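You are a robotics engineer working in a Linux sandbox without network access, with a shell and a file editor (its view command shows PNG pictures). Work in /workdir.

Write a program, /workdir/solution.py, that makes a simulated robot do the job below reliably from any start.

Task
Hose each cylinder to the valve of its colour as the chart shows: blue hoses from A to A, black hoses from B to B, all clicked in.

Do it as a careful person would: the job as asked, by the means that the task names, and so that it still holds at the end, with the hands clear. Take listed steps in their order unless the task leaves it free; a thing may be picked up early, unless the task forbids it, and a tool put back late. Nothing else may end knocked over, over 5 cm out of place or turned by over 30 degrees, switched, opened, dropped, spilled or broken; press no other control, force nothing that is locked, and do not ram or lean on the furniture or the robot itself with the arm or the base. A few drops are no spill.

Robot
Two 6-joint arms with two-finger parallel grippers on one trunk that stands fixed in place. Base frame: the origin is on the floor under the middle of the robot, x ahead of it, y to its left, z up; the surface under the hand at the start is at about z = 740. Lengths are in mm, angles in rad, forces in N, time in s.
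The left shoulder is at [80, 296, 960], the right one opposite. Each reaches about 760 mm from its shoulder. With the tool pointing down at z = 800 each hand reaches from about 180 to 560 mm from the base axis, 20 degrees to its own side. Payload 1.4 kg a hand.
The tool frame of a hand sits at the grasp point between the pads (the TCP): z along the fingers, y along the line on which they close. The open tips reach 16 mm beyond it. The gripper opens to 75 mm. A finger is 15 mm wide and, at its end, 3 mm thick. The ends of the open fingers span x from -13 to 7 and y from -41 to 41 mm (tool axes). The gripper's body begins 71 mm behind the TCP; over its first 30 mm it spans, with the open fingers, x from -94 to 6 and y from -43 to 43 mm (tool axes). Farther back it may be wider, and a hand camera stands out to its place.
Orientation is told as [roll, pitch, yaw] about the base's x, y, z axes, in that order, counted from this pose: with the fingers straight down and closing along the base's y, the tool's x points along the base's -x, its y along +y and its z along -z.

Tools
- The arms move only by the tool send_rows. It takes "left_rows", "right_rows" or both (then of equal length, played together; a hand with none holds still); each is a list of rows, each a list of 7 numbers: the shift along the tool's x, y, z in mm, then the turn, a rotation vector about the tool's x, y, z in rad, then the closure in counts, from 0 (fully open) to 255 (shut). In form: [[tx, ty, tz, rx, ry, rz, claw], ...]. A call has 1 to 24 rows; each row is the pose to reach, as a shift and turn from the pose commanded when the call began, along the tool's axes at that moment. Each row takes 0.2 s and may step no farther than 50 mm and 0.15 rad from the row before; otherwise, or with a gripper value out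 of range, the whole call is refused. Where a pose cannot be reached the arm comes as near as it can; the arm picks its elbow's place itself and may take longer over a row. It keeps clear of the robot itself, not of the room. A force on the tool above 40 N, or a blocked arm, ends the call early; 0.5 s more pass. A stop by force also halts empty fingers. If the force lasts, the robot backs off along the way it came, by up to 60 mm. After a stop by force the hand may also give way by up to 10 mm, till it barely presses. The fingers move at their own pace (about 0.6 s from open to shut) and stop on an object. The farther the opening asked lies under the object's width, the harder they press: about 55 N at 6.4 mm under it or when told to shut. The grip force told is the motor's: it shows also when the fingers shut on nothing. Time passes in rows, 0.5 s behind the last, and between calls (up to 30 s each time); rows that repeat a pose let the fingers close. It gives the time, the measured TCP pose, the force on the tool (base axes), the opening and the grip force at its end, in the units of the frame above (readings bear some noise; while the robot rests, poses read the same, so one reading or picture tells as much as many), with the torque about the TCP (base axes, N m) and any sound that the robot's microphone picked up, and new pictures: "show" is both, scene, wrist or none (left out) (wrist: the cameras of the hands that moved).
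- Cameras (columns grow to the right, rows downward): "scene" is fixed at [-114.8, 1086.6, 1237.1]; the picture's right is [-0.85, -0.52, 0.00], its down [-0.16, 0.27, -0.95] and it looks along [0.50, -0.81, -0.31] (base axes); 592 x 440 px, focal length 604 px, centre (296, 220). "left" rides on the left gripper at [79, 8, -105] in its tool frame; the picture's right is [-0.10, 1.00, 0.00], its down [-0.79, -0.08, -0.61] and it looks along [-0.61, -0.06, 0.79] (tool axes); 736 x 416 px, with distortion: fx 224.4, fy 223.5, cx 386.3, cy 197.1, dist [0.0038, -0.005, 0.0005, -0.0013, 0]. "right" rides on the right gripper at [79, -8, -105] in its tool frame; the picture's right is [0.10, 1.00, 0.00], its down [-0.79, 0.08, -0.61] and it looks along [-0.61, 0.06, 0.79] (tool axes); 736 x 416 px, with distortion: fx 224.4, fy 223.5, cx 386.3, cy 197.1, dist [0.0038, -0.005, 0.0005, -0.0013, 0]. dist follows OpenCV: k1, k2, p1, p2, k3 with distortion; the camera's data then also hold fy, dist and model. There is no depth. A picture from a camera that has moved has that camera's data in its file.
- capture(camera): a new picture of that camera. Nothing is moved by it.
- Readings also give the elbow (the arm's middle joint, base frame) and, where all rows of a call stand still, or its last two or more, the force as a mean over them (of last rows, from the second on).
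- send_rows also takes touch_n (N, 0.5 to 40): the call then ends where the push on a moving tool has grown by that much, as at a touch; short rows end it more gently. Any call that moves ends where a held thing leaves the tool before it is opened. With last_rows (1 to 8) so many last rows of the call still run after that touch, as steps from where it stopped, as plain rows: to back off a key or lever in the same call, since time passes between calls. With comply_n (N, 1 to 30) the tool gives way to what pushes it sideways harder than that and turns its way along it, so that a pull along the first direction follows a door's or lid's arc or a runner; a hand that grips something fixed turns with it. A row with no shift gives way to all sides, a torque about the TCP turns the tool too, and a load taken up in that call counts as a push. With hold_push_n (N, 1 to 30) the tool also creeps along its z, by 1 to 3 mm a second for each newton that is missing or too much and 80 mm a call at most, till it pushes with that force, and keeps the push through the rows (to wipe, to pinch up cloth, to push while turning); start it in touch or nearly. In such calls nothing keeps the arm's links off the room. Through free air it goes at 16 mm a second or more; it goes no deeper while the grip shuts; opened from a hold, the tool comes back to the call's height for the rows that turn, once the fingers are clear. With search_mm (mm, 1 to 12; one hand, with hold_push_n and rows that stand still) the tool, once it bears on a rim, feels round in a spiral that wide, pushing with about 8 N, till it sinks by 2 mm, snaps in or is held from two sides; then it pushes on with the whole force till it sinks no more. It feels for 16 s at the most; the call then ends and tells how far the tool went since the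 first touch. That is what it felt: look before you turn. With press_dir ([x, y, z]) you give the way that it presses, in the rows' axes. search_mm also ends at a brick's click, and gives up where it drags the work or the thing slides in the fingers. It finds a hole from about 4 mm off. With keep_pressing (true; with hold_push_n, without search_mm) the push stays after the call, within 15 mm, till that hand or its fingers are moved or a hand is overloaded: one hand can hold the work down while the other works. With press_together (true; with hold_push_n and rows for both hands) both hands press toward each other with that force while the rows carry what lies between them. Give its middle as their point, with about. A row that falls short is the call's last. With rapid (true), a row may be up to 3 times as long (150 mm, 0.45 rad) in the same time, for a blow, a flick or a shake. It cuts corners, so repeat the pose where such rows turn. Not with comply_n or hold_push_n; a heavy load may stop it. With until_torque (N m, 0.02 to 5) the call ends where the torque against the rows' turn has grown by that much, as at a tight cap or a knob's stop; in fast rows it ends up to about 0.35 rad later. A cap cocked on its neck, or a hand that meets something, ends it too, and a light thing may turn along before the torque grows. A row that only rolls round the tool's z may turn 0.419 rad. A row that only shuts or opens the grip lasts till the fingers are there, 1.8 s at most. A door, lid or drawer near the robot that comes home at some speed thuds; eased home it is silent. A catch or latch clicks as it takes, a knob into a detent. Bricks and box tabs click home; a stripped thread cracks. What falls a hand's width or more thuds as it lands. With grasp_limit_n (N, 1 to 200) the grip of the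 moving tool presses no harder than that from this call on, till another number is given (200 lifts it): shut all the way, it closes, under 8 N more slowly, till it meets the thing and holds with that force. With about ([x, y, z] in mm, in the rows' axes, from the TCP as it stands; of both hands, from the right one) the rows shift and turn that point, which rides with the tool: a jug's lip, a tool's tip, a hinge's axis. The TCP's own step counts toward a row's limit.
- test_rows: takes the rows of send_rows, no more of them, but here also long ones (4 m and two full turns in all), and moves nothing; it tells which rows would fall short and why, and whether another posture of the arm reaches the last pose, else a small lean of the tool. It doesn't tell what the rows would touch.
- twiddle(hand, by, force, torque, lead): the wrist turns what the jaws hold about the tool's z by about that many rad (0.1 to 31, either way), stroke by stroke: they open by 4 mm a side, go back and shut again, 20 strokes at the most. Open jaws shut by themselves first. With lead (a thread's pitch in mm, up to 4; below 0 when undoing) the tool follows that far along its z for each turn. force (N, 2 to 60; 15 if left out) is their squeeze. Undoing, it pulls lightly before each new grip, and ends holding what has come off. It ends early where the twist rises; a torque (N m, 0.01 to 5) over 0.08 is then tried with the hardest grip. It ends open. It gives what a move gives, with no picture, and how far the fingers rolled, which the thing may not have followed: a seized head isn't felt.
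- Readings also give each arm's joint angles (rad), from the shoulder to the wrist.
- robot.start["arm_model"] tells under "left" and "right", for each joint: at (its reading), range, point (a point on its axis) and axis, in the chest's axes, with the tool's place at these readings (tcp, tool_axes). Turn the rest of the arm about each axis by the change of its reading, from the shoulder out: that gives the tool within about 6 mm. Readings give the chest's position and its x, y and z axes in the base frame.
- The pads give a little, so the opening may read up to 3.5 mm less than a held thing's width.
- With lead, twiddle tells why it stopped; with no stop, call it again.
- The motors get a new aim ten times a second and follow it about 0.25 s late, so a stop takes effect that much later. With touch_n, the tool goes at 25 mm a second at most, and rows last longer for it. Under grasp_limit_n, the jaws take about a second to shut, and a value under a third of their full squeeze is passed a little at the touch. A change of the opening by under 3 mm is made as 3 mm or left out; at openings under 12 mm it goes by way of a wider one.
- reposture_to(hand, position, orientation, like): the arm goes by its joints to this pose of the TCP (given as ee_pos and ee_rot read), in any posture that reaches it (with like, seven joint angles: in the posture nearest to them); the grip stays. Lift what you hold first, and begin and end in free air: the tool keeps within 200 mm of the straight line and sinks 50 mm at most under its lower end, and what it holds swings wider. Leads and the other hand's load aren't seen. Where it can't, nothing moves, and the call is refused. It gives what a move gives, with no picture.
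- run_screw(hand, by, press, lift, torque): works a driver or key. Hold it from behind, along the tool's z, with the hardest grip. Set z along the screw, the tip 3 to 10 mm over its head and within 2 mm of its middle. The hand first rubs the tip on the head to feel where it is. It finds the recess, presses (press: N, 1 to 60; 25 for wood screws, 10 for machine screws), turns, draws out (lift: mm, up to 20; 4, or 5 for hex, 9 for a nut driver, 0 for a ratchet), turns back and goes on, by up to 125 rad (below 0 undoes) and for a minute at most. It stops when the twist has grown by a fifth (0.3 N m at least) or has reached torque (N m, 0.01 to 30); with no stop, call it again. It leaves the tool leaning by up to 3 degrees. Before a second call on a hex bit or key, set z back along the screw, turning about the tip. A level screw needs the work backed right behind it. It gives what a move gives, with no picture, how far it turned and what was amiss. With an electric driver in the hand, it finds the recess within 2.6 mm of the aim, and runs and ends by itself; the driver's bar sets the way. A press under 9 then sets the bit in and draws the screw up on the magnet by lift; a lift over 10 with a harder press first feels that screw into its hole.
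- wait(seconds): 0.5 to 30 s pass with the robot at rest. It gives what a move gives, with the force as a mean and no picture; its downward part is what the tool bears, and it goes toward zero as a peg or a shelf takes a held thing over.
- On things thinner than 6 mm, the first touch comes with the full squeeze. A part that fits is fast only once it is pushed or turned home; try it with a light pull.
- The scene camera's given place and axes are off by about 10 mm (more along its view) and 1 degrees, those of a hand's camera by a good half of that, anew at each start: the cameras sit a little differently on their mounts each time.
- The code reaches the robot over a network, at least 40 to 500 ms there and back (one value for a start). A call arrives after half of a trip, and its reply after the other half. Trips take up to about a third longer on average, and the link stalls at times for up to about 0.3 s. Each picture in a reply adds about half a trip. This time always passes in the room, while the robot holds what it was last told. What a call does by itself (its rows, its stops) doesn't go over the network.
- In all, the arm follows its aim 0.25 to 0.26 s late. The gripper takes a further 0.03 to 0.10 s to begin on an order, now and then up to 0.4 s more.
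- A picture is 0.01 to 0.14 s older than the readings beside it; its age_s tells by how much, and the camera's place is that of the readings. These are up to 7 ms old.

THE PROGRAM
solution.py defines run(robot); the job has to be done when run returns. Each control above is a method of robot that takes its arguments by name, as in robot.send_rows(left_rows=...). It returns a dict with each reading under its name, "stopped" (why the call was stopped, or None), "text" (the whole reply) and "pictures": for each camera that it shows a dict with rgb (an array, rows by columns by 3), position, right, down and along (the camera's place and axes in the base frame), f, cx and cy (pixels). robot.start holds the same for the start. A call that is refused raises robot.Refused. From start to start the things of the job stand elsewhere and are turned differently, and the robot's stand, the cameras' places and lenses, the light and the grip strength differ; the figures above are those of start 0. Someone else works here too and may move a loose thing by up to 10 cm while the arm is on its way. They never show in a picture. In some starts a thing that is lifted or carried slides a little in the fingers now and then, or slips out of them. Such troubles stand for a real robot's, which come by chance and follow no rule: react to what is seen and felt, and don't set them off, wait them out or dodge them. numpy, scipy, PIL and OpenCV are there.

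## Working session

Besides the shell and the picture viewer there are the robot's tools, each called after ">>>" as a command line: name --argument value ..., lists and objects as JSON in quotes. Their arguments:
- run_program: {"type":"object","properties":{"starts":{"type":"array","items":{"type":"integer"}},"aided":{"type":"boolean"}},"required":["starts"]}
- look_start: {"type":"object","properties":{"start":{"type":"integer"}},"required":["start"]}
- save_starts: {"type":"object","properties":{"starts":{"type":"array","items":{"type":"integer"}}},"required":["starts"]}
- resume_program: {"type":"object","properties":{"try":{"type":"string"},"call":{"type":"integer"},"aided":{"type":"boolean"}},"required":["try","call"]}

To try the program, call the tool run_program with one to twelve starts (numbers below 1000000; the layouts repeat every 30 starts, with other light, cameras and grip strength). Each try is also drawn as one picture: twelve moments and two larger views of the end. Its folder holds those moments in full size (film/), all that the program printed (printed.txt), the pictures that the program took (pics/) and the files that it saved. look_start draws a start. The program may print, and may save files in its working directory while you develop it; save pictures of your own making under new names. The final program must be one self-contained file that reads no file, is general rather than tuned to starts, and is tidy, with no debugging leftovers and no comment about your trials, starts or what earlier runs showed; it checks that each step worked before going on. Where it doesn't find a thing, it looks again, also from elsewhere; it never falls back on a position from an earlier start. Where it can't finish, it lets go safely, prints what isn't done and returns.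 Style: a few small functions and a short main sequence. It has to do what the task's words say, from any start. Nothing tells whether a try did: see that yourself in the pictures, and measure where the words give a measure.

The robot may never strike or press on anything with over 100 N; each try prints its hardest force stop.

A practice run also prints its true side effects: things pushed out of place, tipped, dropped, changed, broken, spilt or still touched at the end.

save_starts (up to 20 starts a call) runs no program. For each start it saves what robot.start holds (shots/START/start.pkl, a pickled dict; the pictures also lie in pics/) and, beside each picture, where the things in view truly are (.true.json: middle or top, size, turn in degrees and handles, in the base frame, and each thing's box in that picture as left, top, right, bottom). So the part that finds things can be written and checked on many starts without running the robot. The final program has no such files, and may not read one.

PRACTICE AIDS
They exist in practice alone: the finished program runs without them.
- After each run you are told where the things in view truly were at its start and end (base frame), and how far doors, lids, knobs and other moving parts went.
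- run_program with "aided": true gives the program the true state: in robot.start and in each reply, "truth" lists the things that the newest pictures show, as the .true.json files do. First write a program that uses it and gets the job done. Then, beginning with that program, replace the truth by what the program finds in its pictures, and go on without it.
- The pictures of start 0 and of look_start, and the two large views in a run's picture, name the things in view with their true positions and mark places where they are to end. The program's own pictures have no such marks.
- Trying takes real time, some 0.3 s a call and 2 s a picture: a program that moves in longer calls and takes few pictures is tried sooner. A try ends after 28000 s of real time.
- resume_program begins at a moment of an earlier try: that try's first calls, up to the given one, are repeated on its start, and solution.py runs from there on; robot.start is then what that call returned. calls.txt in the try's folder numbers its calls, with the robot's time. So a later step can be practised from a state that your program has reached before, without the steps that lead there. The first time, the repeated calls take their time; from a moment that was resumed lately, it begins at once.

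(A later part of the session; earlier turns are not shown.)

```bash
cd /workdir/dev; cat e_plugs.py f_fetch.py g_take.py x_help.py restore.py
```

```text
# ---------------------------------------------------------------- seeing plugs

# A plug is a frame at the tip of its nipple whose x points out of the plug; its parts end at these x.
SHOULDER, HEXAGON, COLLAR = -10.0, -30.0, -38.0
TUBE, METAL, MAT = range(3)


def ramp(x, low, high):
    return np.clip((x - low) / (high - low), 0, 1).astype(np.float32)


def blur(image, sigma):
    return cv2.GaussianBlur(image, (0, 0), sigma)


def materials(view, colour):
    """Per pixel, how much it looks like hose of this colour, like metal and like the green mat."""
    log = np.log(blur(view.rgb, 0.6) + 4)
    tint = log - log[..., 1:2]
    green = (tint[..., 0] < -0.12) & (tint[..., 0] > -0.7) & (tint[..., 2] < -0.02) & (log[..., 1] > 3.4)
    if green.sum() < 2000:
        return np.zeros_like(log)
    usual = np.median(tint[green], 0)
    tint, bright = tint - usual, log[..., 1] - np.percentile(log[..., 1][green], 60)
    mat = 1 - ramp(norm(tint), 0.2 * norm(usual), 0.75 * norm(usual))
    blue, light = ramp(tint[..., 2] - tint[..., 0], 0.3, 0.9), ramp(bright + tint[..., 0], -0.25, 0.15)
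    black = (1 - mat) * (1 - blue) * (1 - light)
    return np.dstack([blue if colour == "blue" else black, (1 - mat) * (1 - blue) * light, mat])


def plug_at(x, y, heading, tilt):
    """Plug(s) that touch the table, with the tip at x, y, pointing toward heading and tilted from upright."""
    z = TABLE_Z + np.maximum(2.4 * np.sin(tilt), 6.8 * np.sin(tilt) - 10 * np.cos(tilt))
    return shift(np.stack(np.broadcast_arrays(x, y, z), -1)) @ turn(2, heading) @ turn(1, np.pi / 2 - np.asarray(tilt))


def beside(view, maps, plugs, along, across):
    """The materials seen so far along the plugs and so far across them."""
    tip, axis = plugs[..., None, :3, 3], plugs[..., None, :3, 0]
    side = unit(np.cross(axis, tip - view.T[:3, 3]))
    return sample(maps, view.project(tip + np.reshape(along, (-1, 1)) * axis + np.reshape(across, (-1, 1)) * side))


def likeness(view, maps, plugs):
    """From 0 to 1: metal on the hexagon, hose behind it and the bare mat beside them."""
    def mean(along, across):
        return beside(view, maps, plugs, *np.meshgrid(along, across)).mean(-2).T
    hexagon, collar = mean([-13, -20, -27], [-4, 0, 4]), mean([-34], [-3, 0, 3])
    hose, by_hose = mean([-42, -49, -56], [0]), mean([-44, -54], [-8, 8])
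    by_hexagon, ahead = mean([-15, -25], [-11, 11]), mean([-3], [-7, 7])
    tube = (collar[TUBE] + hose[TUBE]) / 2 - 0.8 * by_hose[TUBE]
    metal = (hexagon[METAL] + 1 - hexagon[MAT]) / 2 - 0.5 * (by_hexagon[METAL] + collar[METAL] + hexagon[TUBE])
    bare = (by_hose[MAT] + by_hexagon[MAT] + ahead[MAT]) / 3
    return np.cbrt(np.maximum(tube, 0) * np.maximum(metal, 0) * bare)


def outline(eye, rays, plug, shape=np.zeros(5)):
    """For each ray: whether it meets the plug, whether that is on the metal, and how far along and across it passes.

    The shape holds the hose's bend, and by how much hose, hexagon and the metal's rear end seem to be wider."""
    axis, back = plug[:3, 0], eye - plug[:3, 3]
    side, cos = unit(np.cross(axis, rays)), rays @ axis
    u = (back @ axis - cos * (rays @ back)) / (1 - cos ** 2)
    v = side @ back - side @ plug[:3, 1:3] @ shape[:2] * (np.minimum(u - COLLAR, 0) / 40) ** 2
    soft = 3.2 * norm(back) / 224

    def slant(radius):
        return np.sqrt(np.maximum(radius ** 2 - v ** 2, 0)) * cos / np.sqrt(1 - cos ** 2)

    def cover(radius, rear, front, grow):
        h = abs(slant(radius))
        return np.prod(np.clip((np.array([radius - abs(v), u - rear + h, front + h - u]) + grow) / soft + 0.5, 0, 1), 0)
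    parts = [cover(3, -999, SHOULDER, shape[2]), cover(5.5, COLLAR, SHOULDER, shape[2]),
             cover(7, HEXAGON, SHOULDER, shape[3]), cover(2.5, HEXAGON, -1.5, shape[3])]
    return np.max(parts, 0), np.clip((u - slant(6) - HEXAGON + shape[4]) / soft + 0.5, 0, 1), u, v


def refine_plug(views, maps, plug, prior, hose=30):
    """Fits a plug to its pictures; prior(plug) adds what else is known of it, in standard deviations."""
    pixels = []
    for view, image in zip(views, maps):
        ends = view.project(apply(plug, [[5, 0, 0], [COLLAR - hose, 0, 0]]))
        low, high = np.clip([ends.min(0) - 25, ends.max(0) + 25], 0, view.size - 1).astype(int)
        px = np.mgrid[low[0]:high[0] + 1, low[1]:high[1] + 1].reshape(2, -1).T
        rays, seen = view.rays(px), image[px[:, 1], px[:, 0]]
        u, v = outline(view.T[:3, 3], rays, plug)[2:]
        wide = np.where(u > COLLAR - 3, 11, 7.5)
        clear = np.minimum(*(beside(view, image, plug, u, s * wide)[:, MAT] for s in (-1, 1))) > 0.7
        near = (u < 4) & (u > COLLAR - hose) & (abs(v) < wide)
        edge, joint = near & clear, (abs(u - HEXAGON) < 6) & (abs(v) < 4)
        pixels.append((view.T[:3, 3], rays[near], seen[near], edge[near], joint[near]))

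    def moved(x):
        return plug @ shift(HEXAGON, 0, 0) @ twist([*x[:3], 0, x[3] / 30, x[4] / 30]) @ shift(-HEXAGON, 0, 0)

    def residual(x):
        out = [prior(moved(x)), x / [8, 8, 8, 8, 8, 3, 3, 0.5, 0.5, 0.1]]
        for eye, rays, seen, edge, joint in pixels:
            whole, metal = outline(eye, rays, moved(x), x[5:])[:2]
            weight = norm(eye - plug[:3, 3]) / 224
            out += [(whole - 1 + seen[:, MAT])[edge] * weight, (metal - 1 + seen[:, TUBE])[joint] * weight]
        return np.concatenate(out).astype(float)
    return moved(fit(residual, np.zeros(10), 8, eps=0.1))


def find_plugs(views, maps, centre, half, tilts=(np.pi / 2,), least=0.5):
    """Plugs on the table within half of centre, lying or at one of the tilts; the likeliest first, with scores."""
    soft = [blur(image, 0.8) for image in maps]
    spots, found = plane(half, 2.0).reshape(-1, 3) + [*centre[:2], 0], []
    for tilt in tilts:
        out, _, height = apply(plug_at(0, 0, 0, tilt), [-34, 0, 0])
        at = spots + height * UP
        at = at[sample(soft[0], views[0].project(at))[:, TUBE] > 0.5]
        for heading in np.arange(0, 6.28, 0.2 / np.sin(tilt)) if len(at) else ():
            plugs = plug_at(at[:, 0] - out * np.cos(heading), at[:, 1] - out * np.sin(heading), heading, tilt)
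            scores = np.mean([likeness(view, image, plugs) for view, image in zip(views, soft)], 0)
            found += zip(scores[scores > least].tolist(), plugs[scores > least])
    kept = []
    for score, plug in sorted(found, key=lambda f: -f[0]):
        if all(norm(apply(plug, [-25, 0, 0]) - apply(other, [-25, 0, 0])) > 12 for _, other in kept):
            kept.append((score, plug))
    return kept


def on_table(plug):
    return [(plug[2, 3] - plug_at(0, 0, 0, np.arccos(-plug[2, 0]))[2, 3]) / 0.6]


def flat_on_table(plug):
    return [(plug[2, 3] - TABLE_Z - 6.8) / 0.1, plug[2, 0] / 0.005]


# ---------------------------------------------------------------- fetching a hose from the table

class Grip:
    """A plug between the fingers: its pose in the tool frame, the side its hose bends to, whether it suits a port."""

    def __init__(self, plug, bend=0, exact=False):
        self.plug, self.bend, self.exact = plug, bend, exact

    @property
    def slant(self):
        """The angle between the plug and the fingers."""
        return np.arctan2(self.plug[0, 0], self.plug[2, 0])


def grasp(plug, slant, depth, along=-24.0, roll=0.0):
    """Tool pose(s) with the camera on the nipple's side and the plug's axis so deep past the TCP."""
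    return plug @ turn(0, roll) @ shift(along, 0, 0) @ aim([0, 0, 0], np.pi, slant - np.pi / 2) @ shift(0, 0, -depth)


def heading_of(plug):
    return np.arctan2(plug[1, 0], plug[0, 0])


def trace_hose(view, maps, plug, steps=24):
    """Follows a lying hose from its plug round the bend: points 7 mm apart, and its heading at each."""
    turns, tube = np.arange(-4, 5) * 0.09, blur(maps[..., TUBE], 1.0)
    points, headings = apply(plug, [[[COLLAR, 0, -3.5]]]), np.full((1, 1), heading_of(plug) + np.pi)
    scores = np.zeros(1)
    for _ in range(steps):
        ahead = headings[:, -1:] + turns
        spots = points[:, -1:] + 7 * np.stack([np.cos(ahead), np.sin(ahead), 0 * ahead], -1)
        gain = scores[:, None] + view.sample(spots, tube) - 2 * turns ** 2
        old, new = np.unravel_index(np.argsort(-gain, None)[:400], gain.shape)
        points, headings = np.c_["1", points[old], spots[old, new, None]], np.c_[headings[old], ahead[old, new]]
        scores = gain[old, new]
    return points[0], headings[0], view.sample(points[0], tube)


def plan_pick(arm, plate, plug):
    """Poses to look at a lying plug closely, to hover over it and to grip it; None where it is out of reach."""
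    slants = np.radians([62, 70, 80, 90])
    down = np.array([grasp(plug, a, (16 * np.sin(a) + 6 * np.cos(a) - 4) / np.sin(a), -23) for a in slants])
    poses = np.stack([shift(25 * UP - 55 * plug[:3, 0]) @ down, shift(25 * UP) @ down, down], 1)
    best = arm.best_of(shift(5 * UP) @ poses, 30 * slants, plate.boxes, 8)
    return None if best is None else poses[best]


def pick(arm, plate, colour, plug, bend):
    """Takes a lying plug after a close look at it."""
    look = plan_pick(arm, plate, plug)[0]
    arm.open(27)
    arm.travel(arm.near(shift(50 * UP) @ look, plate.boxes, 5), plate.boxes)
    arm.move(look)
    view = arm.view()
    maps = materials(view, colour)
    found = [p for _, p in find_plugs([view], [maps], apply(plug, [-34, 0, 0]), 20, least=0.6) if p[:3, 0] @ plug[:3, 0] > 0.8]
    if found:
        plug = refine_plug([view], [maps], found[0], flat_on_table)
    poses = plan_pick(arm, plate, plug) if found else None
    if poses is not None:
        arm.move(poses[1])
        arm.settle(poses[1], 1.0)
        arm.move(poses[2], step=8)
        arm.open(0)
        dbg('pick', arm.side, plug[:3, 3].round(), 'miss', (arm.tool - poses[2])[:3, 3].round(1), arm.width, arm.force)
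        if 9 < arm.width < 16.5:
            arm.grip = Grip(inv(poses[2]) @ plug, bend)
        else:
            arm.open(27)
    arm.move(arm.near(shift(60 * UP) @ arm.tool, plate.boxes, 5), step=20)
    if not arm.grip:
        raise Mishap("the plug was not where it had been seen")


def plan_drag(arm, plate, points, headings, seen):
    """Poses to pinch a hose at its bend and to put it down where its plugs are easy to reach."""
    k, flip, lean = choices(np.arange(8, len(points)), (0, np.pi), np.arange(-2, 7) * 0.15)
    turned = abs(headings[k] - headings[0]) - np.pi / 2
    low = np.c_[points[k, :2], TABLE_Z + 16 * np.cos(lean) + 6 * abs(np.sin(lean))]
    pinch = aim(low, headings[k] + flip, lean)
    spot = np.array([370, plate.place[1] * 0.5 + arm.sign * 420, 0]) + low * UP
    down = aim(spot, headings[k] + flip - headings[0] + arm.sign * 1.35, lean)
    poses = np.stack([shift(z * UP) @ T for T in (pinch, down) for z in (12, 50)], 1)
    best = arm.best_of(poses, 60 * abs(turned) + 20 * abs(lean) + 200 * (1 - seen[k]), plate.boxes, 4)
    return None if best is None else (pinch[best], down[best])


def drag(arm, plate, pinch, down):
    """Lays a hose anew."""
    arm.open(30)
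    arm.travel(shift(50 * UP) @ pinch, plate.boxes)
    arm.move(shift(15 * UP) @ pinch)
    arm.settle(shift(15 * UP) @ pinch, 1.0)
    arm.move(shift(-1.5 * UP) @ pinch, step=6)
    arm.open(0)
    dbg('pinch', arm.side, pinch[:3, 3].round(), (arm.tool - pinch)[:3, 3].round(1), arm.width, arm.force)
    if arm.width > 2.5:
        arm.move(shift(30 * UP) @ pinch, step=15)
        arm.travel(shift(0, -arm.sign * 70, 30) @ down, plate.boxes, 25)
        arm.move(shift(8 * UP) @ down, step=20)
    arm.open(30)
    arm.move(shift(45 * UP) @ arm.tool)


def survey(arm, plate, colour, spot):
    """Looks at the table from over a spot: the lying plugs, each with the trace of its hose."""
    arm.travel(arm.near(aim([spot[0], spot[1], 950], arm.heading(spot) / 2, spot[2]), plate.boxes), plate.boxes)
    view = arm.view()
    maps, found = materials(view, colour), []
    for score, plug in find_plugs([view], [maps], view.T[:3, 3] + [130, 0, 0], 260, least=0.62):
        plug = refine_plug([view], [maps], plug, flat_on_table)
        points, headings, seen = trace_hose(view, maps, plug)
        free = beside(view, maps, plug, *choices((-30, -23, -16), (-17, -12, 12, 17)))[:, MAT].mean()
        dbg('  plug', plug[:3, 3].round(), round(np.degrees(heading_of(plug))), 'score', score, 'free %.2f seen %.2f turn %.0f' % (free, seen.mean(), np.degrees(headings[-1] - headings[0])))
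        if seen[:10].mean() > 0.5:
            found.append((plug, free, points, headings, seen))
    return sorted(found, key=lambda f: f[0][0, 3] - 300 * f[1])


def fetch(plate, colour):
    """Ends with a hose of this colour hanging from one hand by a plug, or laid anew."""
    own = plate.arms[colour != "blue"]
    for arm in (own, own.other):
        y, drags = plate.place[1] * 0.6 + arm.sign * 320, []
        park(arm.other, plate)
        arm.open(75)
        for spot in ((270, y, 0), (380, y, 0), (470, y, 0.25), (270, arm.sign * 80, 0), (330, y + arm.sign * 170, 0.1)):
            for plug, free, points, headings, seen in survey(arm, plate, colour, spot):
                turned = headings[-1] - headings[0]
                if abs(turned) > 1 and free > 0.75 and plan_pick(arm, plate, plug) is not None:
                    return pick(arm, plate, colour, plug, np.sign(turned))
                if abs(turned) > 1.5:
                    drags.append(plan_drag(arm, plate, points, headings, seen))
            if spot[0] > 400 and any(drags):
                break
        if any(drags):
            return drag(arm, plate, *next(d for d in drags[::-1] if d))
    raise Mishap("no " + colour + " hose was found within reach")


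# ---------------------------------------------------------------- getting both ends into the hands

SLANT = np.radians(47)


def stand(arm, plate, tries):
    """Stands the free plug of the held hose on its nipple in front of the plate; tells about where it is."""
    s, x = arm.sign, plate.place[0] - 155 + (0, -15, 15)[tries % 3]

    def holding(y, z):
        return aim([x + 45 * s * arm.grip.bend, s * y, z], -s * np.pi / 2, 0.7)
    if s * arm.tool[1, 3] > 190 or not arm.grip.exact:
        arm.travel(arm.near(holding(300 + max(0, s * plate.place[1]), 950), plate.boxes), plate.boxes, 25)
    arm.travel(arm.near(holding(75, 950), plate.boxes, 5), plate.boxes, 15)
    arm.robot.wait(seconds=2)
    arm.move(holding(75, 850), holding(195, 800), step=12)
    return np.array([x, s * 15, TABLE_Z])


def find_standing(arm, plate, colour, spot):
    """Measures a standing plug near a spot from three sides; the hose runs from it to the other hand."""
    tilts, yaw = np.radians([15, 30, 45, 60, 75]), -arm.sign * np.pi / 2
    arm.open(75)

    def look(back, side, height):
        T = shift(spot) @ turn(2, yaw) @ aim([-back, side, height], 0, 0.2)
        arm.travel(arm.near(T, plate.boxes, 8), plate.boxes)
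        return arm.view()

    def search(views, half):
        maps = [materials(view, colour) for view in views]
        found = [f for f in find_plugs(views, maps, spot, half, tilts, 0.62) if f[1][1, 0] * arm.sign > -0.1]
        dbg('  standing', [(round(f[0], 2), f[1][:3, 3].round().tolist()) for f in found[:3]])
        if not found:
            raise Mishap("the free plug was not seen")
        return found[0][1], maps
    views = [look(35, 0, 120)]
    plug = search(views, 100)[0]
    spot, yaw = plug[:3, 3], yaw + np.clip(wrap(heading_of(plug) + np.pi - yaw), -0.5, 0.5)
    views += [look(25, side, 65) for side in (-50, 50)]
    plug, maps = search(views, 40)
    for _ in range(2):
        plug = refine_plug(views, maps, plug, on_table)
    return plug


def take(arm, plate, colour, spot):
    """Grips the standing plug so that it suits a port."""
    plug = find_standing(arm, plate, colour, spot)
    rolls = np.arange(-8, 9) * 0.1
    at = grasp(plug, SLANT, 10, roll=rolls)
    poses = np.stack([at @ shift(15, 0, -35), at], 1)
    best = arm.best_of(poses, 80 * abs(at[:, 2, 1]), plate.solid, 3)
    if best is None:
        raise Mishap("the free plug is out of reach")
    before, at = poses[best]
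    arm.open(32)
    arm.travel(before, plate.solid, 25)
    arm.settle(before)
    arm.move(at, step=8)
    arm.settle(at, 0.7, 2)
    keep('look',st=state(plate),side=arm.side,what='at',plug=plug); arm.view(); tell(arm.robot,colour) #dbg
    arm.open(0)
    dbg('take', arm.side, plug[:3, 3].round(1), np.degrees([heading_of(plug), np.arccos(-plug[2, 0]), rolls[best]]).round(1), 'miss', untwist(inv(at) @ arm.tool).round(2), arm.width, arm.force)
    keep('look',st=state(plate),side=arm.side,what='held',plug=plug); arm.view(); tell(arm.robot,colour) #dbg
    if not 11.5 < arm.width < 16.5:
        let_go(arm)
        raise Mishap("the fingers missed the free plug")
    arm.grip = Grip(inv(arm.tool) @ plug, exact=True)


def let_go(arm):
    arm.open(30)
    arm.grip = None
    arm.move(arm.tool @ shift(15, 0, -45), step=20)


def set_down(arm, plate):
    """Stands the held plug on its nipple, across from the other hand, and lets go; tells where it is."""
    spot = arm.other.tool[:3, 3] * [1, 1, 0] + [0, arm.sign * 190, TABLE_Z + 2]
    spot[0] = plate.place[0] - 155
    T = aim([0, 0, 0], -arm.sign * np.pi / 2, arm.grip.slant - 0.6)
    T = shift(spot - apply(T, arm.grip.plug[:3, 3])) @ T
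    arm.move(shift(15 * UP) @ T, T, step=12)
    let_go(arm)
    return spot


def state(plate):
    return dict(place=plate.place.copy(),err=[a.error.copy() for a in plate.arms],mount=[a.mount for a in plate.arms],q=[a.q for a in plate.arms],w=[a.width for a in plate.arms],cmd=[a.command for a in plate.arms],
      grip=[a.grip and dict(vars(a.grip)) for a in plate.arms],hoses=list(plate.hoses))
def things(robot,name): return [t for t in robot.truth or [] if t['name']==name]
def tell(robot,col):
    if robot.truth: dbg('   T',*[(np.array(t['centre'],int).tolist(),t.get('tilt')) for t in robot.truth if t['name']==col+' hose plug' and t['centre'][2]>748])
def look(plate,arm,col,tag=''):
    keep('look',st=state(plate),side=arm.side,what=tag); v=arm.view(); dbg('look',tag,arm.side,arm.tool[:3,3].round(1),arm.width); tell(arm.robot,col); return v
STIFF=np.array([80,80,80,10,10,10.])*1000
def pressed(arm,T,F,tip=(0,0,0)):
    q=arm.joints_for(T); P=lambda q:apply(arm.tool_at(q),tip)
    J=np.array([(P(q+1e-4*e)-P(q))/1e-4 for e in np.eye(6)])
    return frames(arm.base,q+J@F/STIFF)[-1]
# usage: restore.py RUN CALL  -> x_state.py with the last state kept up to that call
from view import *
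d,n=sys.argv[1],int(sys.argv[2]); L=load(d)
st=[r for r in L if 'st' in r and r['n']<=n][-1]['st']
def lit(v):
    if isinstance(v,np.ndarray): return 'np.array(%r)'%v.tolist()
    if isinstance(v,(list,tuple)): return '['+','.join(map(lit,v))+']'
    if isinstance(v,dict): return '{'+','.join('%r:%s'%(k,lit(x)) for k,x in v.items())+'}'
    if isinstance(v,np.generic): return repr(v.item())
    return repr(v)
claw={}
for r in L:
    if r.get('call')=='send_rows' and r['n']<=n:
        for s in('left','right'):
            if s+'_rows' in r['kw']: claw[s]=r['kw'][s+'_rows'][-1][6]
open('x_state.py','w').write('ST=%s\nCLAW=%r\n'%(lit(st),claw)+'''
def restore(robot):
    robot.start=dict(robot.wait(seconds=0.5),arm_model=MODEL); robot.start['pictures']={s:robot.capture(camera=s)['pictures'][s] for s in('left','right')}
    arms=make_arms(robot); plate=Plate(arms); plate.place=ST['place']
    for a,e,m in zip(arms,ST['err'],ST['mount']):
        a.error=e; a.mount=m; a.claw=CLAW[a.side]
    for a,c in zip(arms,ST.get('cmd',[])): a.command=c
    return plate
''')
```

```bash
cd /workdir/dev; cat view.py t14.py t15.py t19.py t20.py t21.py e18.py e21.py; ls ../runs | tail -20; ls ../shots | head -40 | tr '\n' ' '
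```

```text
import pickle, cv2, numpy as np, sys, glob
sys.path.insert(0,'/workdir')
from mont import mont
np.set_printoptions(precision=3, suppress=True, linewidth=220)
def load(d):
    L=pickle.load(open(f'/workdir/runs/{d}/log.pkl','rb'))
    for r in L:
        for p in r.get('pictures',{}).values():
            if p['rgb'].ndim!=3: p['rgb']=cv2.imdecode(p['rgb'],1)
    return L
def shots(d):
    out=[]
    for r in load(d):
        for c,p in r.get('pictures',{}).items():
            out.append((c,p,r))
    return out
def bgr(p): return np.ascontiguousarray(p['rgb'][:,:,::-1])
def dbg(*a): print(*a)
def keep(*a,**k): pass
class Rb: pass
def offline_arms(G,L,st):
    rb=Rb(); rb.start=dict(L[0]); rb.start['pictures']={s:dict(right=[1,0,0],down=[0,1,0],along=[0,0,1],position=[0,0,0]) for s in('left','right')}
    arms=[G['Arm'](rb,s) for s in('left','right')]
    for a,e,m,q in zip(arms,st['err'],st['mount'],st['q']): a.error=e; a.mount=m; a.q=q
    arms[0].other,arms[1].other=arms[1],arms[0]
    return arms
def crop(rgb,c,w,h,k=2):
    M=np.array([[k,0,-k*(c[0]-w/2)],[0,k,-k*(c[1]-h/2)]],float)
    return cv2.warpAffine(np.ascontiguousarray(np.uint8(np.clip(rgb,0,255))[...,::-1]),M,(int(w*k),int(h*k)),flags=cv2.INTER_CUBIC)
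from view import *
# t14.py RUN cols n[:x,y,halfw,scale] ...
import os
if os.path.exists("/workdir/v/m.png"): os.remove("/workdir/v/m.png")
d=sys.argv[1]; S={r['n']:(c,p,r) for c,p,r in shots(d)}
ims=[]
for a in sys.argv[3:]:
    n,*z=a.split(':'); c,p,r=S[int(n)]; im=bgr(p)
    if z:
        x,y,h,k=map(int,z[0].split(',')); im=cv2.resize(im[max(0,y-h):y+h,max(0,x-h):x+h],None,fx=k,fy=k,interpolation=cv2.INTER_CUBIC)
    cv2.putText(im,'%d %s'%(r['n'],c),(5,15),0,0.5,(0,255,255),1); ims.append(im)
mont(ims,'/workdir/v/m.png',int(sys.argv[2]))
from view import *
G={}
for f in('a_geom','b_kin','c_arm','d_plate'): exec(open(f+'.py').read(),G)
globals().update(G)
def looks(d,tags):
    L=load(d); out=[]
    for i,r in enumerate(L):
        if r.get('tag')=='look' and r['what'] in tags:
            c=L[i+1]; side=r['side']; k=0 if side=='left' else 1
            arm=offline_arms(G,L,r['st'])[k]; arm.q=r['st']['q'][k]
            v=View(c['pictures'][side],arm.tool@arm.eye()); v.arm=arm; v.truth=c.get('truth'); v.n=c['n']; v.what=r['what']; v.place=r['st']['place']; v.width=r['st']['w'][k]
            out.append(v)
    return out
if __name__=='__main__':
    ims=[]
    for s in sys.argv[2:]:
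        for v in looks('016_start'+s,[sys.argv[1]]):
            if sys.argv[1]=='survey':
                top=v.sample(plane(200,1.0)+[*v.T[:2,3]*[1,0.9],746])
            else: top=v.sample(plane(100,0.5)+[*v.arm.tool[:2,3],746])
            ims.append(np.uint8(top[::-1,::-1,::-1]))
    mont(ims,'/workdir/v/m.png',4)
from t15 import *
import time
exec(open('e_plugs.py').read(),G); globals().update(G)
def overlay(v,plug,w=96,h=128,k=2):
    c=v.project(apply(plug,[-30,0,0])); im=crop(v.rgb,c,w,h,k)
    side=unit(np.cross(plug[:3,0],plug[:3,3]-v.T[:3,3]))
    for u,r in((0,0),(-10,7),(-30,7),(-38,5.5),(-55,3)):
        for sg in(-1,1):
            p=(v.project(plug[:3,3]+u*plug[:3,0]+sg*r*side)-c+[w/2,h/2])*k
            cv2.circle(im,(int(p[0]*16),int(p[1]*16)),16,(0,0,255),-1,cv2.LINE_AA,4)
    return im
def ht(p): return np.degrees([np.arctan2(p[1,0],p[0,0]),np.arccos(-p[2,0])]).round(1)
if __name__=='__main__':
  ims=[]
  for s in('32','36','39','43','57'):
    A=looks('028_start'+s,['stand'])
    for V,col in((A[:4],'blue'),(A[4:],'black')):
        t=[t for t in V[0].truth if 'plug' in t['name'] and 750<t['centre'][2]<770 and abs(t['centre'][1])<100][0]
        M=[materials(v,col) for v in V]
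        F3=find_plugs(V[:3],M,[V[0].place[0]-160,0],90,np.radians([20,35,50,65]),0.4)
        o=[]
        for idx in([0,1,2,3],[1,2],[0,3],[3]):
            p=F3[0][1]; t0=time.time()
            for _ in range(2): p=refine_plug([V[i] for i in idx],[M[i] for i in idx],p,on_table)
            if len(idx)==4: ims+=[overlay(v,p) for v in V]; p0=p; o+=[p[:3,3].round(1),ht(p)]
            else: o+=['|',(p-p0)[:3,3].round(1),ht(p)[1]]
        print(s,col[:3],t['tilt'],[round(f[0],2) for f in F3[:3]],*o)
  mont(ims,'/workdir/v/m.png',8)
from t19 import *
ims=[]
for s in('32','36','39','43','57'):
    A=looks('028_start'+s,['stand'])
    for V in(A[:4],A[4:]):
        v=V[0]; E=v.arm.eye(); w=v.width/2
        med=np.median([x.rgb for x in V],0); M=np.max([materials(x,'blue')[...,2] for x in V],0)
        P=[]
        for sg in(-1,1):
            pts=np.array([[6,sg*w,16],[-6,sg*w,16],[6,sg*(w+3),16]]); px=v.project(pts,E); c=px.mean(0)
            im=crop(v.rgb*1.5,c,32,32,5); M_=crop(np.dstack([M]*3)*255,c,32,32,5)
            for p in px:
                q=(p-c+16)*5; cv2.circle(im,(int(q[0]),int(q[1])),2,(0,0,255),-1)
            ims.append(im)
        print(s,v.arm.side,v.arm.error[6:9].round(1),np.degrees(v.arm.error[9:]).round(2),np.degrees(v.arm.error[:6]).round(1))
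mont(ims,'/workdir/v/m.png',8)
from t19 import *
import json,glob
for f in('f_fetch','g_take'): exec(open(f+'.py').read(),G)
globals().update(G)
L=load('028_start39'); st=[r for r in L if r.get('tag')=='cal'][0]['st']; A=offline_arms(G,L,st)
for a in A: a.error=a.error*0; a.q=a.joints_for(aim([250,a.sign*440,960],a.sign*0.4))
plate=Plate(A); tot=[0,0,0]
for s in range(30):
    T={}
    for f in glob.glob(f'/workdir/shots/{s}/pics/*.true.json'):
        for t in json.load(open(f))['things']: T[(t['name'],tuple(t['centre']))]=t
    P=[t for t in T.values() if 'plug' in t['name']]; H=[t for t in T.values() if 'air' in t['name']]
    others=[t for t in T.values() if 'hose' not in t['name']]
    if s==0: print([(t['name'],t['centre']) for t in others])
    pl=[t for t in others if 'cylinder' in t['name']]
    plate.place[:2]=np.mean([t['centre'][:2] for t in pl],0)+[0,68] if len(pl)==3 else [450,30]
    o=[]
    for h in sorted(H,key=lambda t:(t['name'],t['centre'][0])):
        arm=A['blue' not in h['name']]; C=np.array(h['corners']); mine=[p for p in P if p['name'][:4]==h['name'][:4] and norm(C-p['centre']).min()<20]
        ok=0
        for p in mine:
            c=np.array(p['centre']); d=c-C[norm(C-c).argmin()]; hd=np.radians(p['yaw']+90); hd+=np.pi*(np.cos(hd)*d[0]+np.sin(hd)*d[1]<0)
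            plug=plug_at(c[0]+19*np.cos(hd),c[1]+19*np.sin(hd),hd,np.pi/2); ok+=plan_pick(arm,plate,plug) is not None
        r='%d/%d'%(ok,len(mine))
        if not ok and mine:
            side=np.sign((inv(plug)@np.r_[h['centre'],1])[1]); u=np.arange(25)*7.
            th=np.clip((u-110)/23,0,np.pi)*0.95+0.08; hs=hd+np.pi-side*th
            pts=apply(plug,[-38,0,-3.5])+7*np.cumsum(np.c_[np.cos(hs),np.sin(hs),0*hs],0)
            r+=' drag' if plan_drag(arm,plate,pts,hs,np.ones(25)) else ' NONE%s'%pts[20].round()
        o.append('%s%d:%s'%(h['name'][2],h['centre'][0],r))
    print(s,plate.place[:2].round(),*o)
def run(robot):
    plate=restore(robot); L,R=plate.arms
    p=apply(plate.T,PORTS[4]); yaw=-1.0; Y=shift(p)@turn(2,yaw)
    tip=np.array([19,0,24.]); grip=np.array([0,0,12.7])
    def say(tag,pic=True):
        s=''
        if pic:
            keep('look',st=state(plate),what=tag,side='left'); L.view()
            t=min(things(robot,'blue hose plug'),key=lambda t:norm(np.array(t['centre'])-L.tool[:3,3])); s='truth %s tilt %s'%(t['centre'],t['tilt'])
        dbg(tag,'grip',apply(inv(Y)@L.tool,grip).round(1),'F',(L.force@Y[:3,:3]).round(1),L.width,L.reply['left_grasp_force'],'lean %.1f'%np.degrees(np.arccos(-L.tool[2,2])),s)
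    def at(x,y,z,lean,pt=grip): return Y@aim([x,y,z],0,np.radians(lean))@shift(-pt)
    def qof(T,F=(0,0,0)): return joints(L.base,pressed(L,T,Y[:3,:3]@np.array(F,float),grip))
    L.command=pressed(L,at(0,0,0,45,tip),[0,0,-8],tip); last=[joints(L.base,L.command)]
    def play(Q,**k): drive({L:list(frames(L.base,np.array(Q))[-1])},**k); last[0]=Q[-1]
    def go(q,n=6,**k): play(list(np.linspace(last[0],q,n+1)[1:])+[q],**k)
    def dither(q,n=10,a=0.010,b=0.002):
        play([q+(-1)**k*A for k,A in enumerate(np.linspace(a,b,n))]+[q])
    def qt(z,lean,F): return joints(L.base,pressed(L,at(-1,0,z,lean,tip),Y[:3,:3]@np.array(F,float),tip))
    def seq(items,tag):
        play([qt(-5,l,[0,0,-f]) for l,f in items]); r=L.reply; say(tag)
        if r['stopped']: last[0]=joints(L.base,L.command)
        return 'heard' in r['text']
    for lean,top in((50,30),(53,26),(55,26),(56.5,26),(58,26),(60,26)):
        go(qt(-3,lean,[0,0,-8]),5); dither(last[0],6)
        if seq([(lean,f) for f in np.r_[np.linspace(10,top,7),np.linspace(top,8,5)[1:]]],'pulse %d'%top): break
    T=L.tool
    def qT(T,F): return joints(L.base,pressed(L,T,np.array(F,float),tip))
    go(qT(T,[0,0,0]),8); say('zero'); T=L.tool
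    for f in(5,10,14):
        go(qT(T,[0,0,f]),4); say('pull %d'%f)
    go(qT(T,[0,0,0]),6); say('zero')
    L.open(26); say('open'); L.move(L.tool@shift(15,0,-60),step=15); say('away'); robot.capture(camera='scene'); R.view()
AL=np.radians(60)
def run(robot):
    L,R=arms=make_arms(robot)
    plate=learn_plate(arms)
    keep('cal',st=state(plate))
    def G(f): return shift(*f[:2],LYING_Z)@turn(2,f[2])@shift(-13,0,0)@aim([0,0,0],np.pi,AL-np.pi/2)@shift(0,0,-9)
    for P,Q,col in((L,R,'blue'),(R,L,'black')):
        s=P.sign
        P.open(28)
        for x in(330,480):
            P.swing(aim([x,plate.place[1]+s*300,1000],-s*1.57,-0.1)); look(plate,P,col,'survey')
        for i,t in enumerate(sorted(things(robot,col+' hose plug'),key=lambda t:t['centre'][0])):
            hd=np.radians(t['yaw']-s*90); f=np.r_[np.array(t['centre'][:2])+10*np.array([np.cos(hd),np.sin(hd)]),hd]
            A=G(f); A=shift(*(f[:2]-(A@L.eye())[:2,3])*0.8,30)@A
            if P.room(np.array([G(f),A,shift(0,0,60)@A])).min()>12: break
        else: park(P); continue
        P.swing(shift(0,0,60)@A); P.move(A); v=look(plate,P,col,'close')
        F=lying_plugs(v,col,f,60,0.2); F=F[norm(F[:,:2]-f[:2]).argmin()]; f=refine_lying(v,col,F); dbg(i,F,f)
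        T=G(f); P.move(shift(0,0,25)@T); P.settle(shift(0,0,25)@T); P.move(T,step=8); P.settle(T,0.7,2)
        P.open(0); look(plate,P,col,'held')
        if P.width<10: P.open(30); P.move(shift(0,0,100)@T); park(P); continue
        P.move(shift(0,0,230)@T,step=25)
        S=np.array([plate.place[0]-160,-s*10,0]); X=S+[48*(1-2*(i%2)),0,0]
        def H(y,z): return aim(X+[0,s*y,z],-s*1.57,0.7)
        dbg('room',P.room(np.array([H(75,980),H(75,850),H(200,800)]),plate.boxes))
        P.swing(H(75,980),step=20); P.move(H(75,850),H(200,800),step=12); Q.open(75)
        for yaw,back,z in((0,30,110),(0.6,10,70),(-0.6,10,70),(0,0,50)):
            T=shift(S+[0,0,760])@turn(2,s*(1.57+yaw))@aim([-back,0,z],0,0.25)
            dbg('room',Q.room(T,plate.boxes))
            if Q.room(T,plate.boxes)<5: continue
            Q.swing(T); look(plate,Q,col,'stand'); dbg([t for t in things(robot,col+' hose plug') if 750<t['centre'][2]<770])
        keep('stood'+col,st=state(plate))
        park(Q); P.move(H(150,980),step=20)
        P.swing(aim([330,s*470,960],s*0.5,0),step=20); P.move(aim([330,s*560,780],s*0.5,0),step=20); P.open(30); P.move(aim([330,s*520,900],s*0.5,0)); park(P)
016_start43
016_start47
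016_start57
017_start39
018_start39
019_start39
020_start39
021_start39
022_start39
023_start39
024_start39
025_start39
026_start39
027_start39
028_start32
028_start36
028_start39
028_start43
028_start47
028_start57
0 1 10 11 12 13 14 15 16 17 18 19 2 20 21 22 23 24 25 26 27 28 29 3 4 5 6 7 8 9 
```

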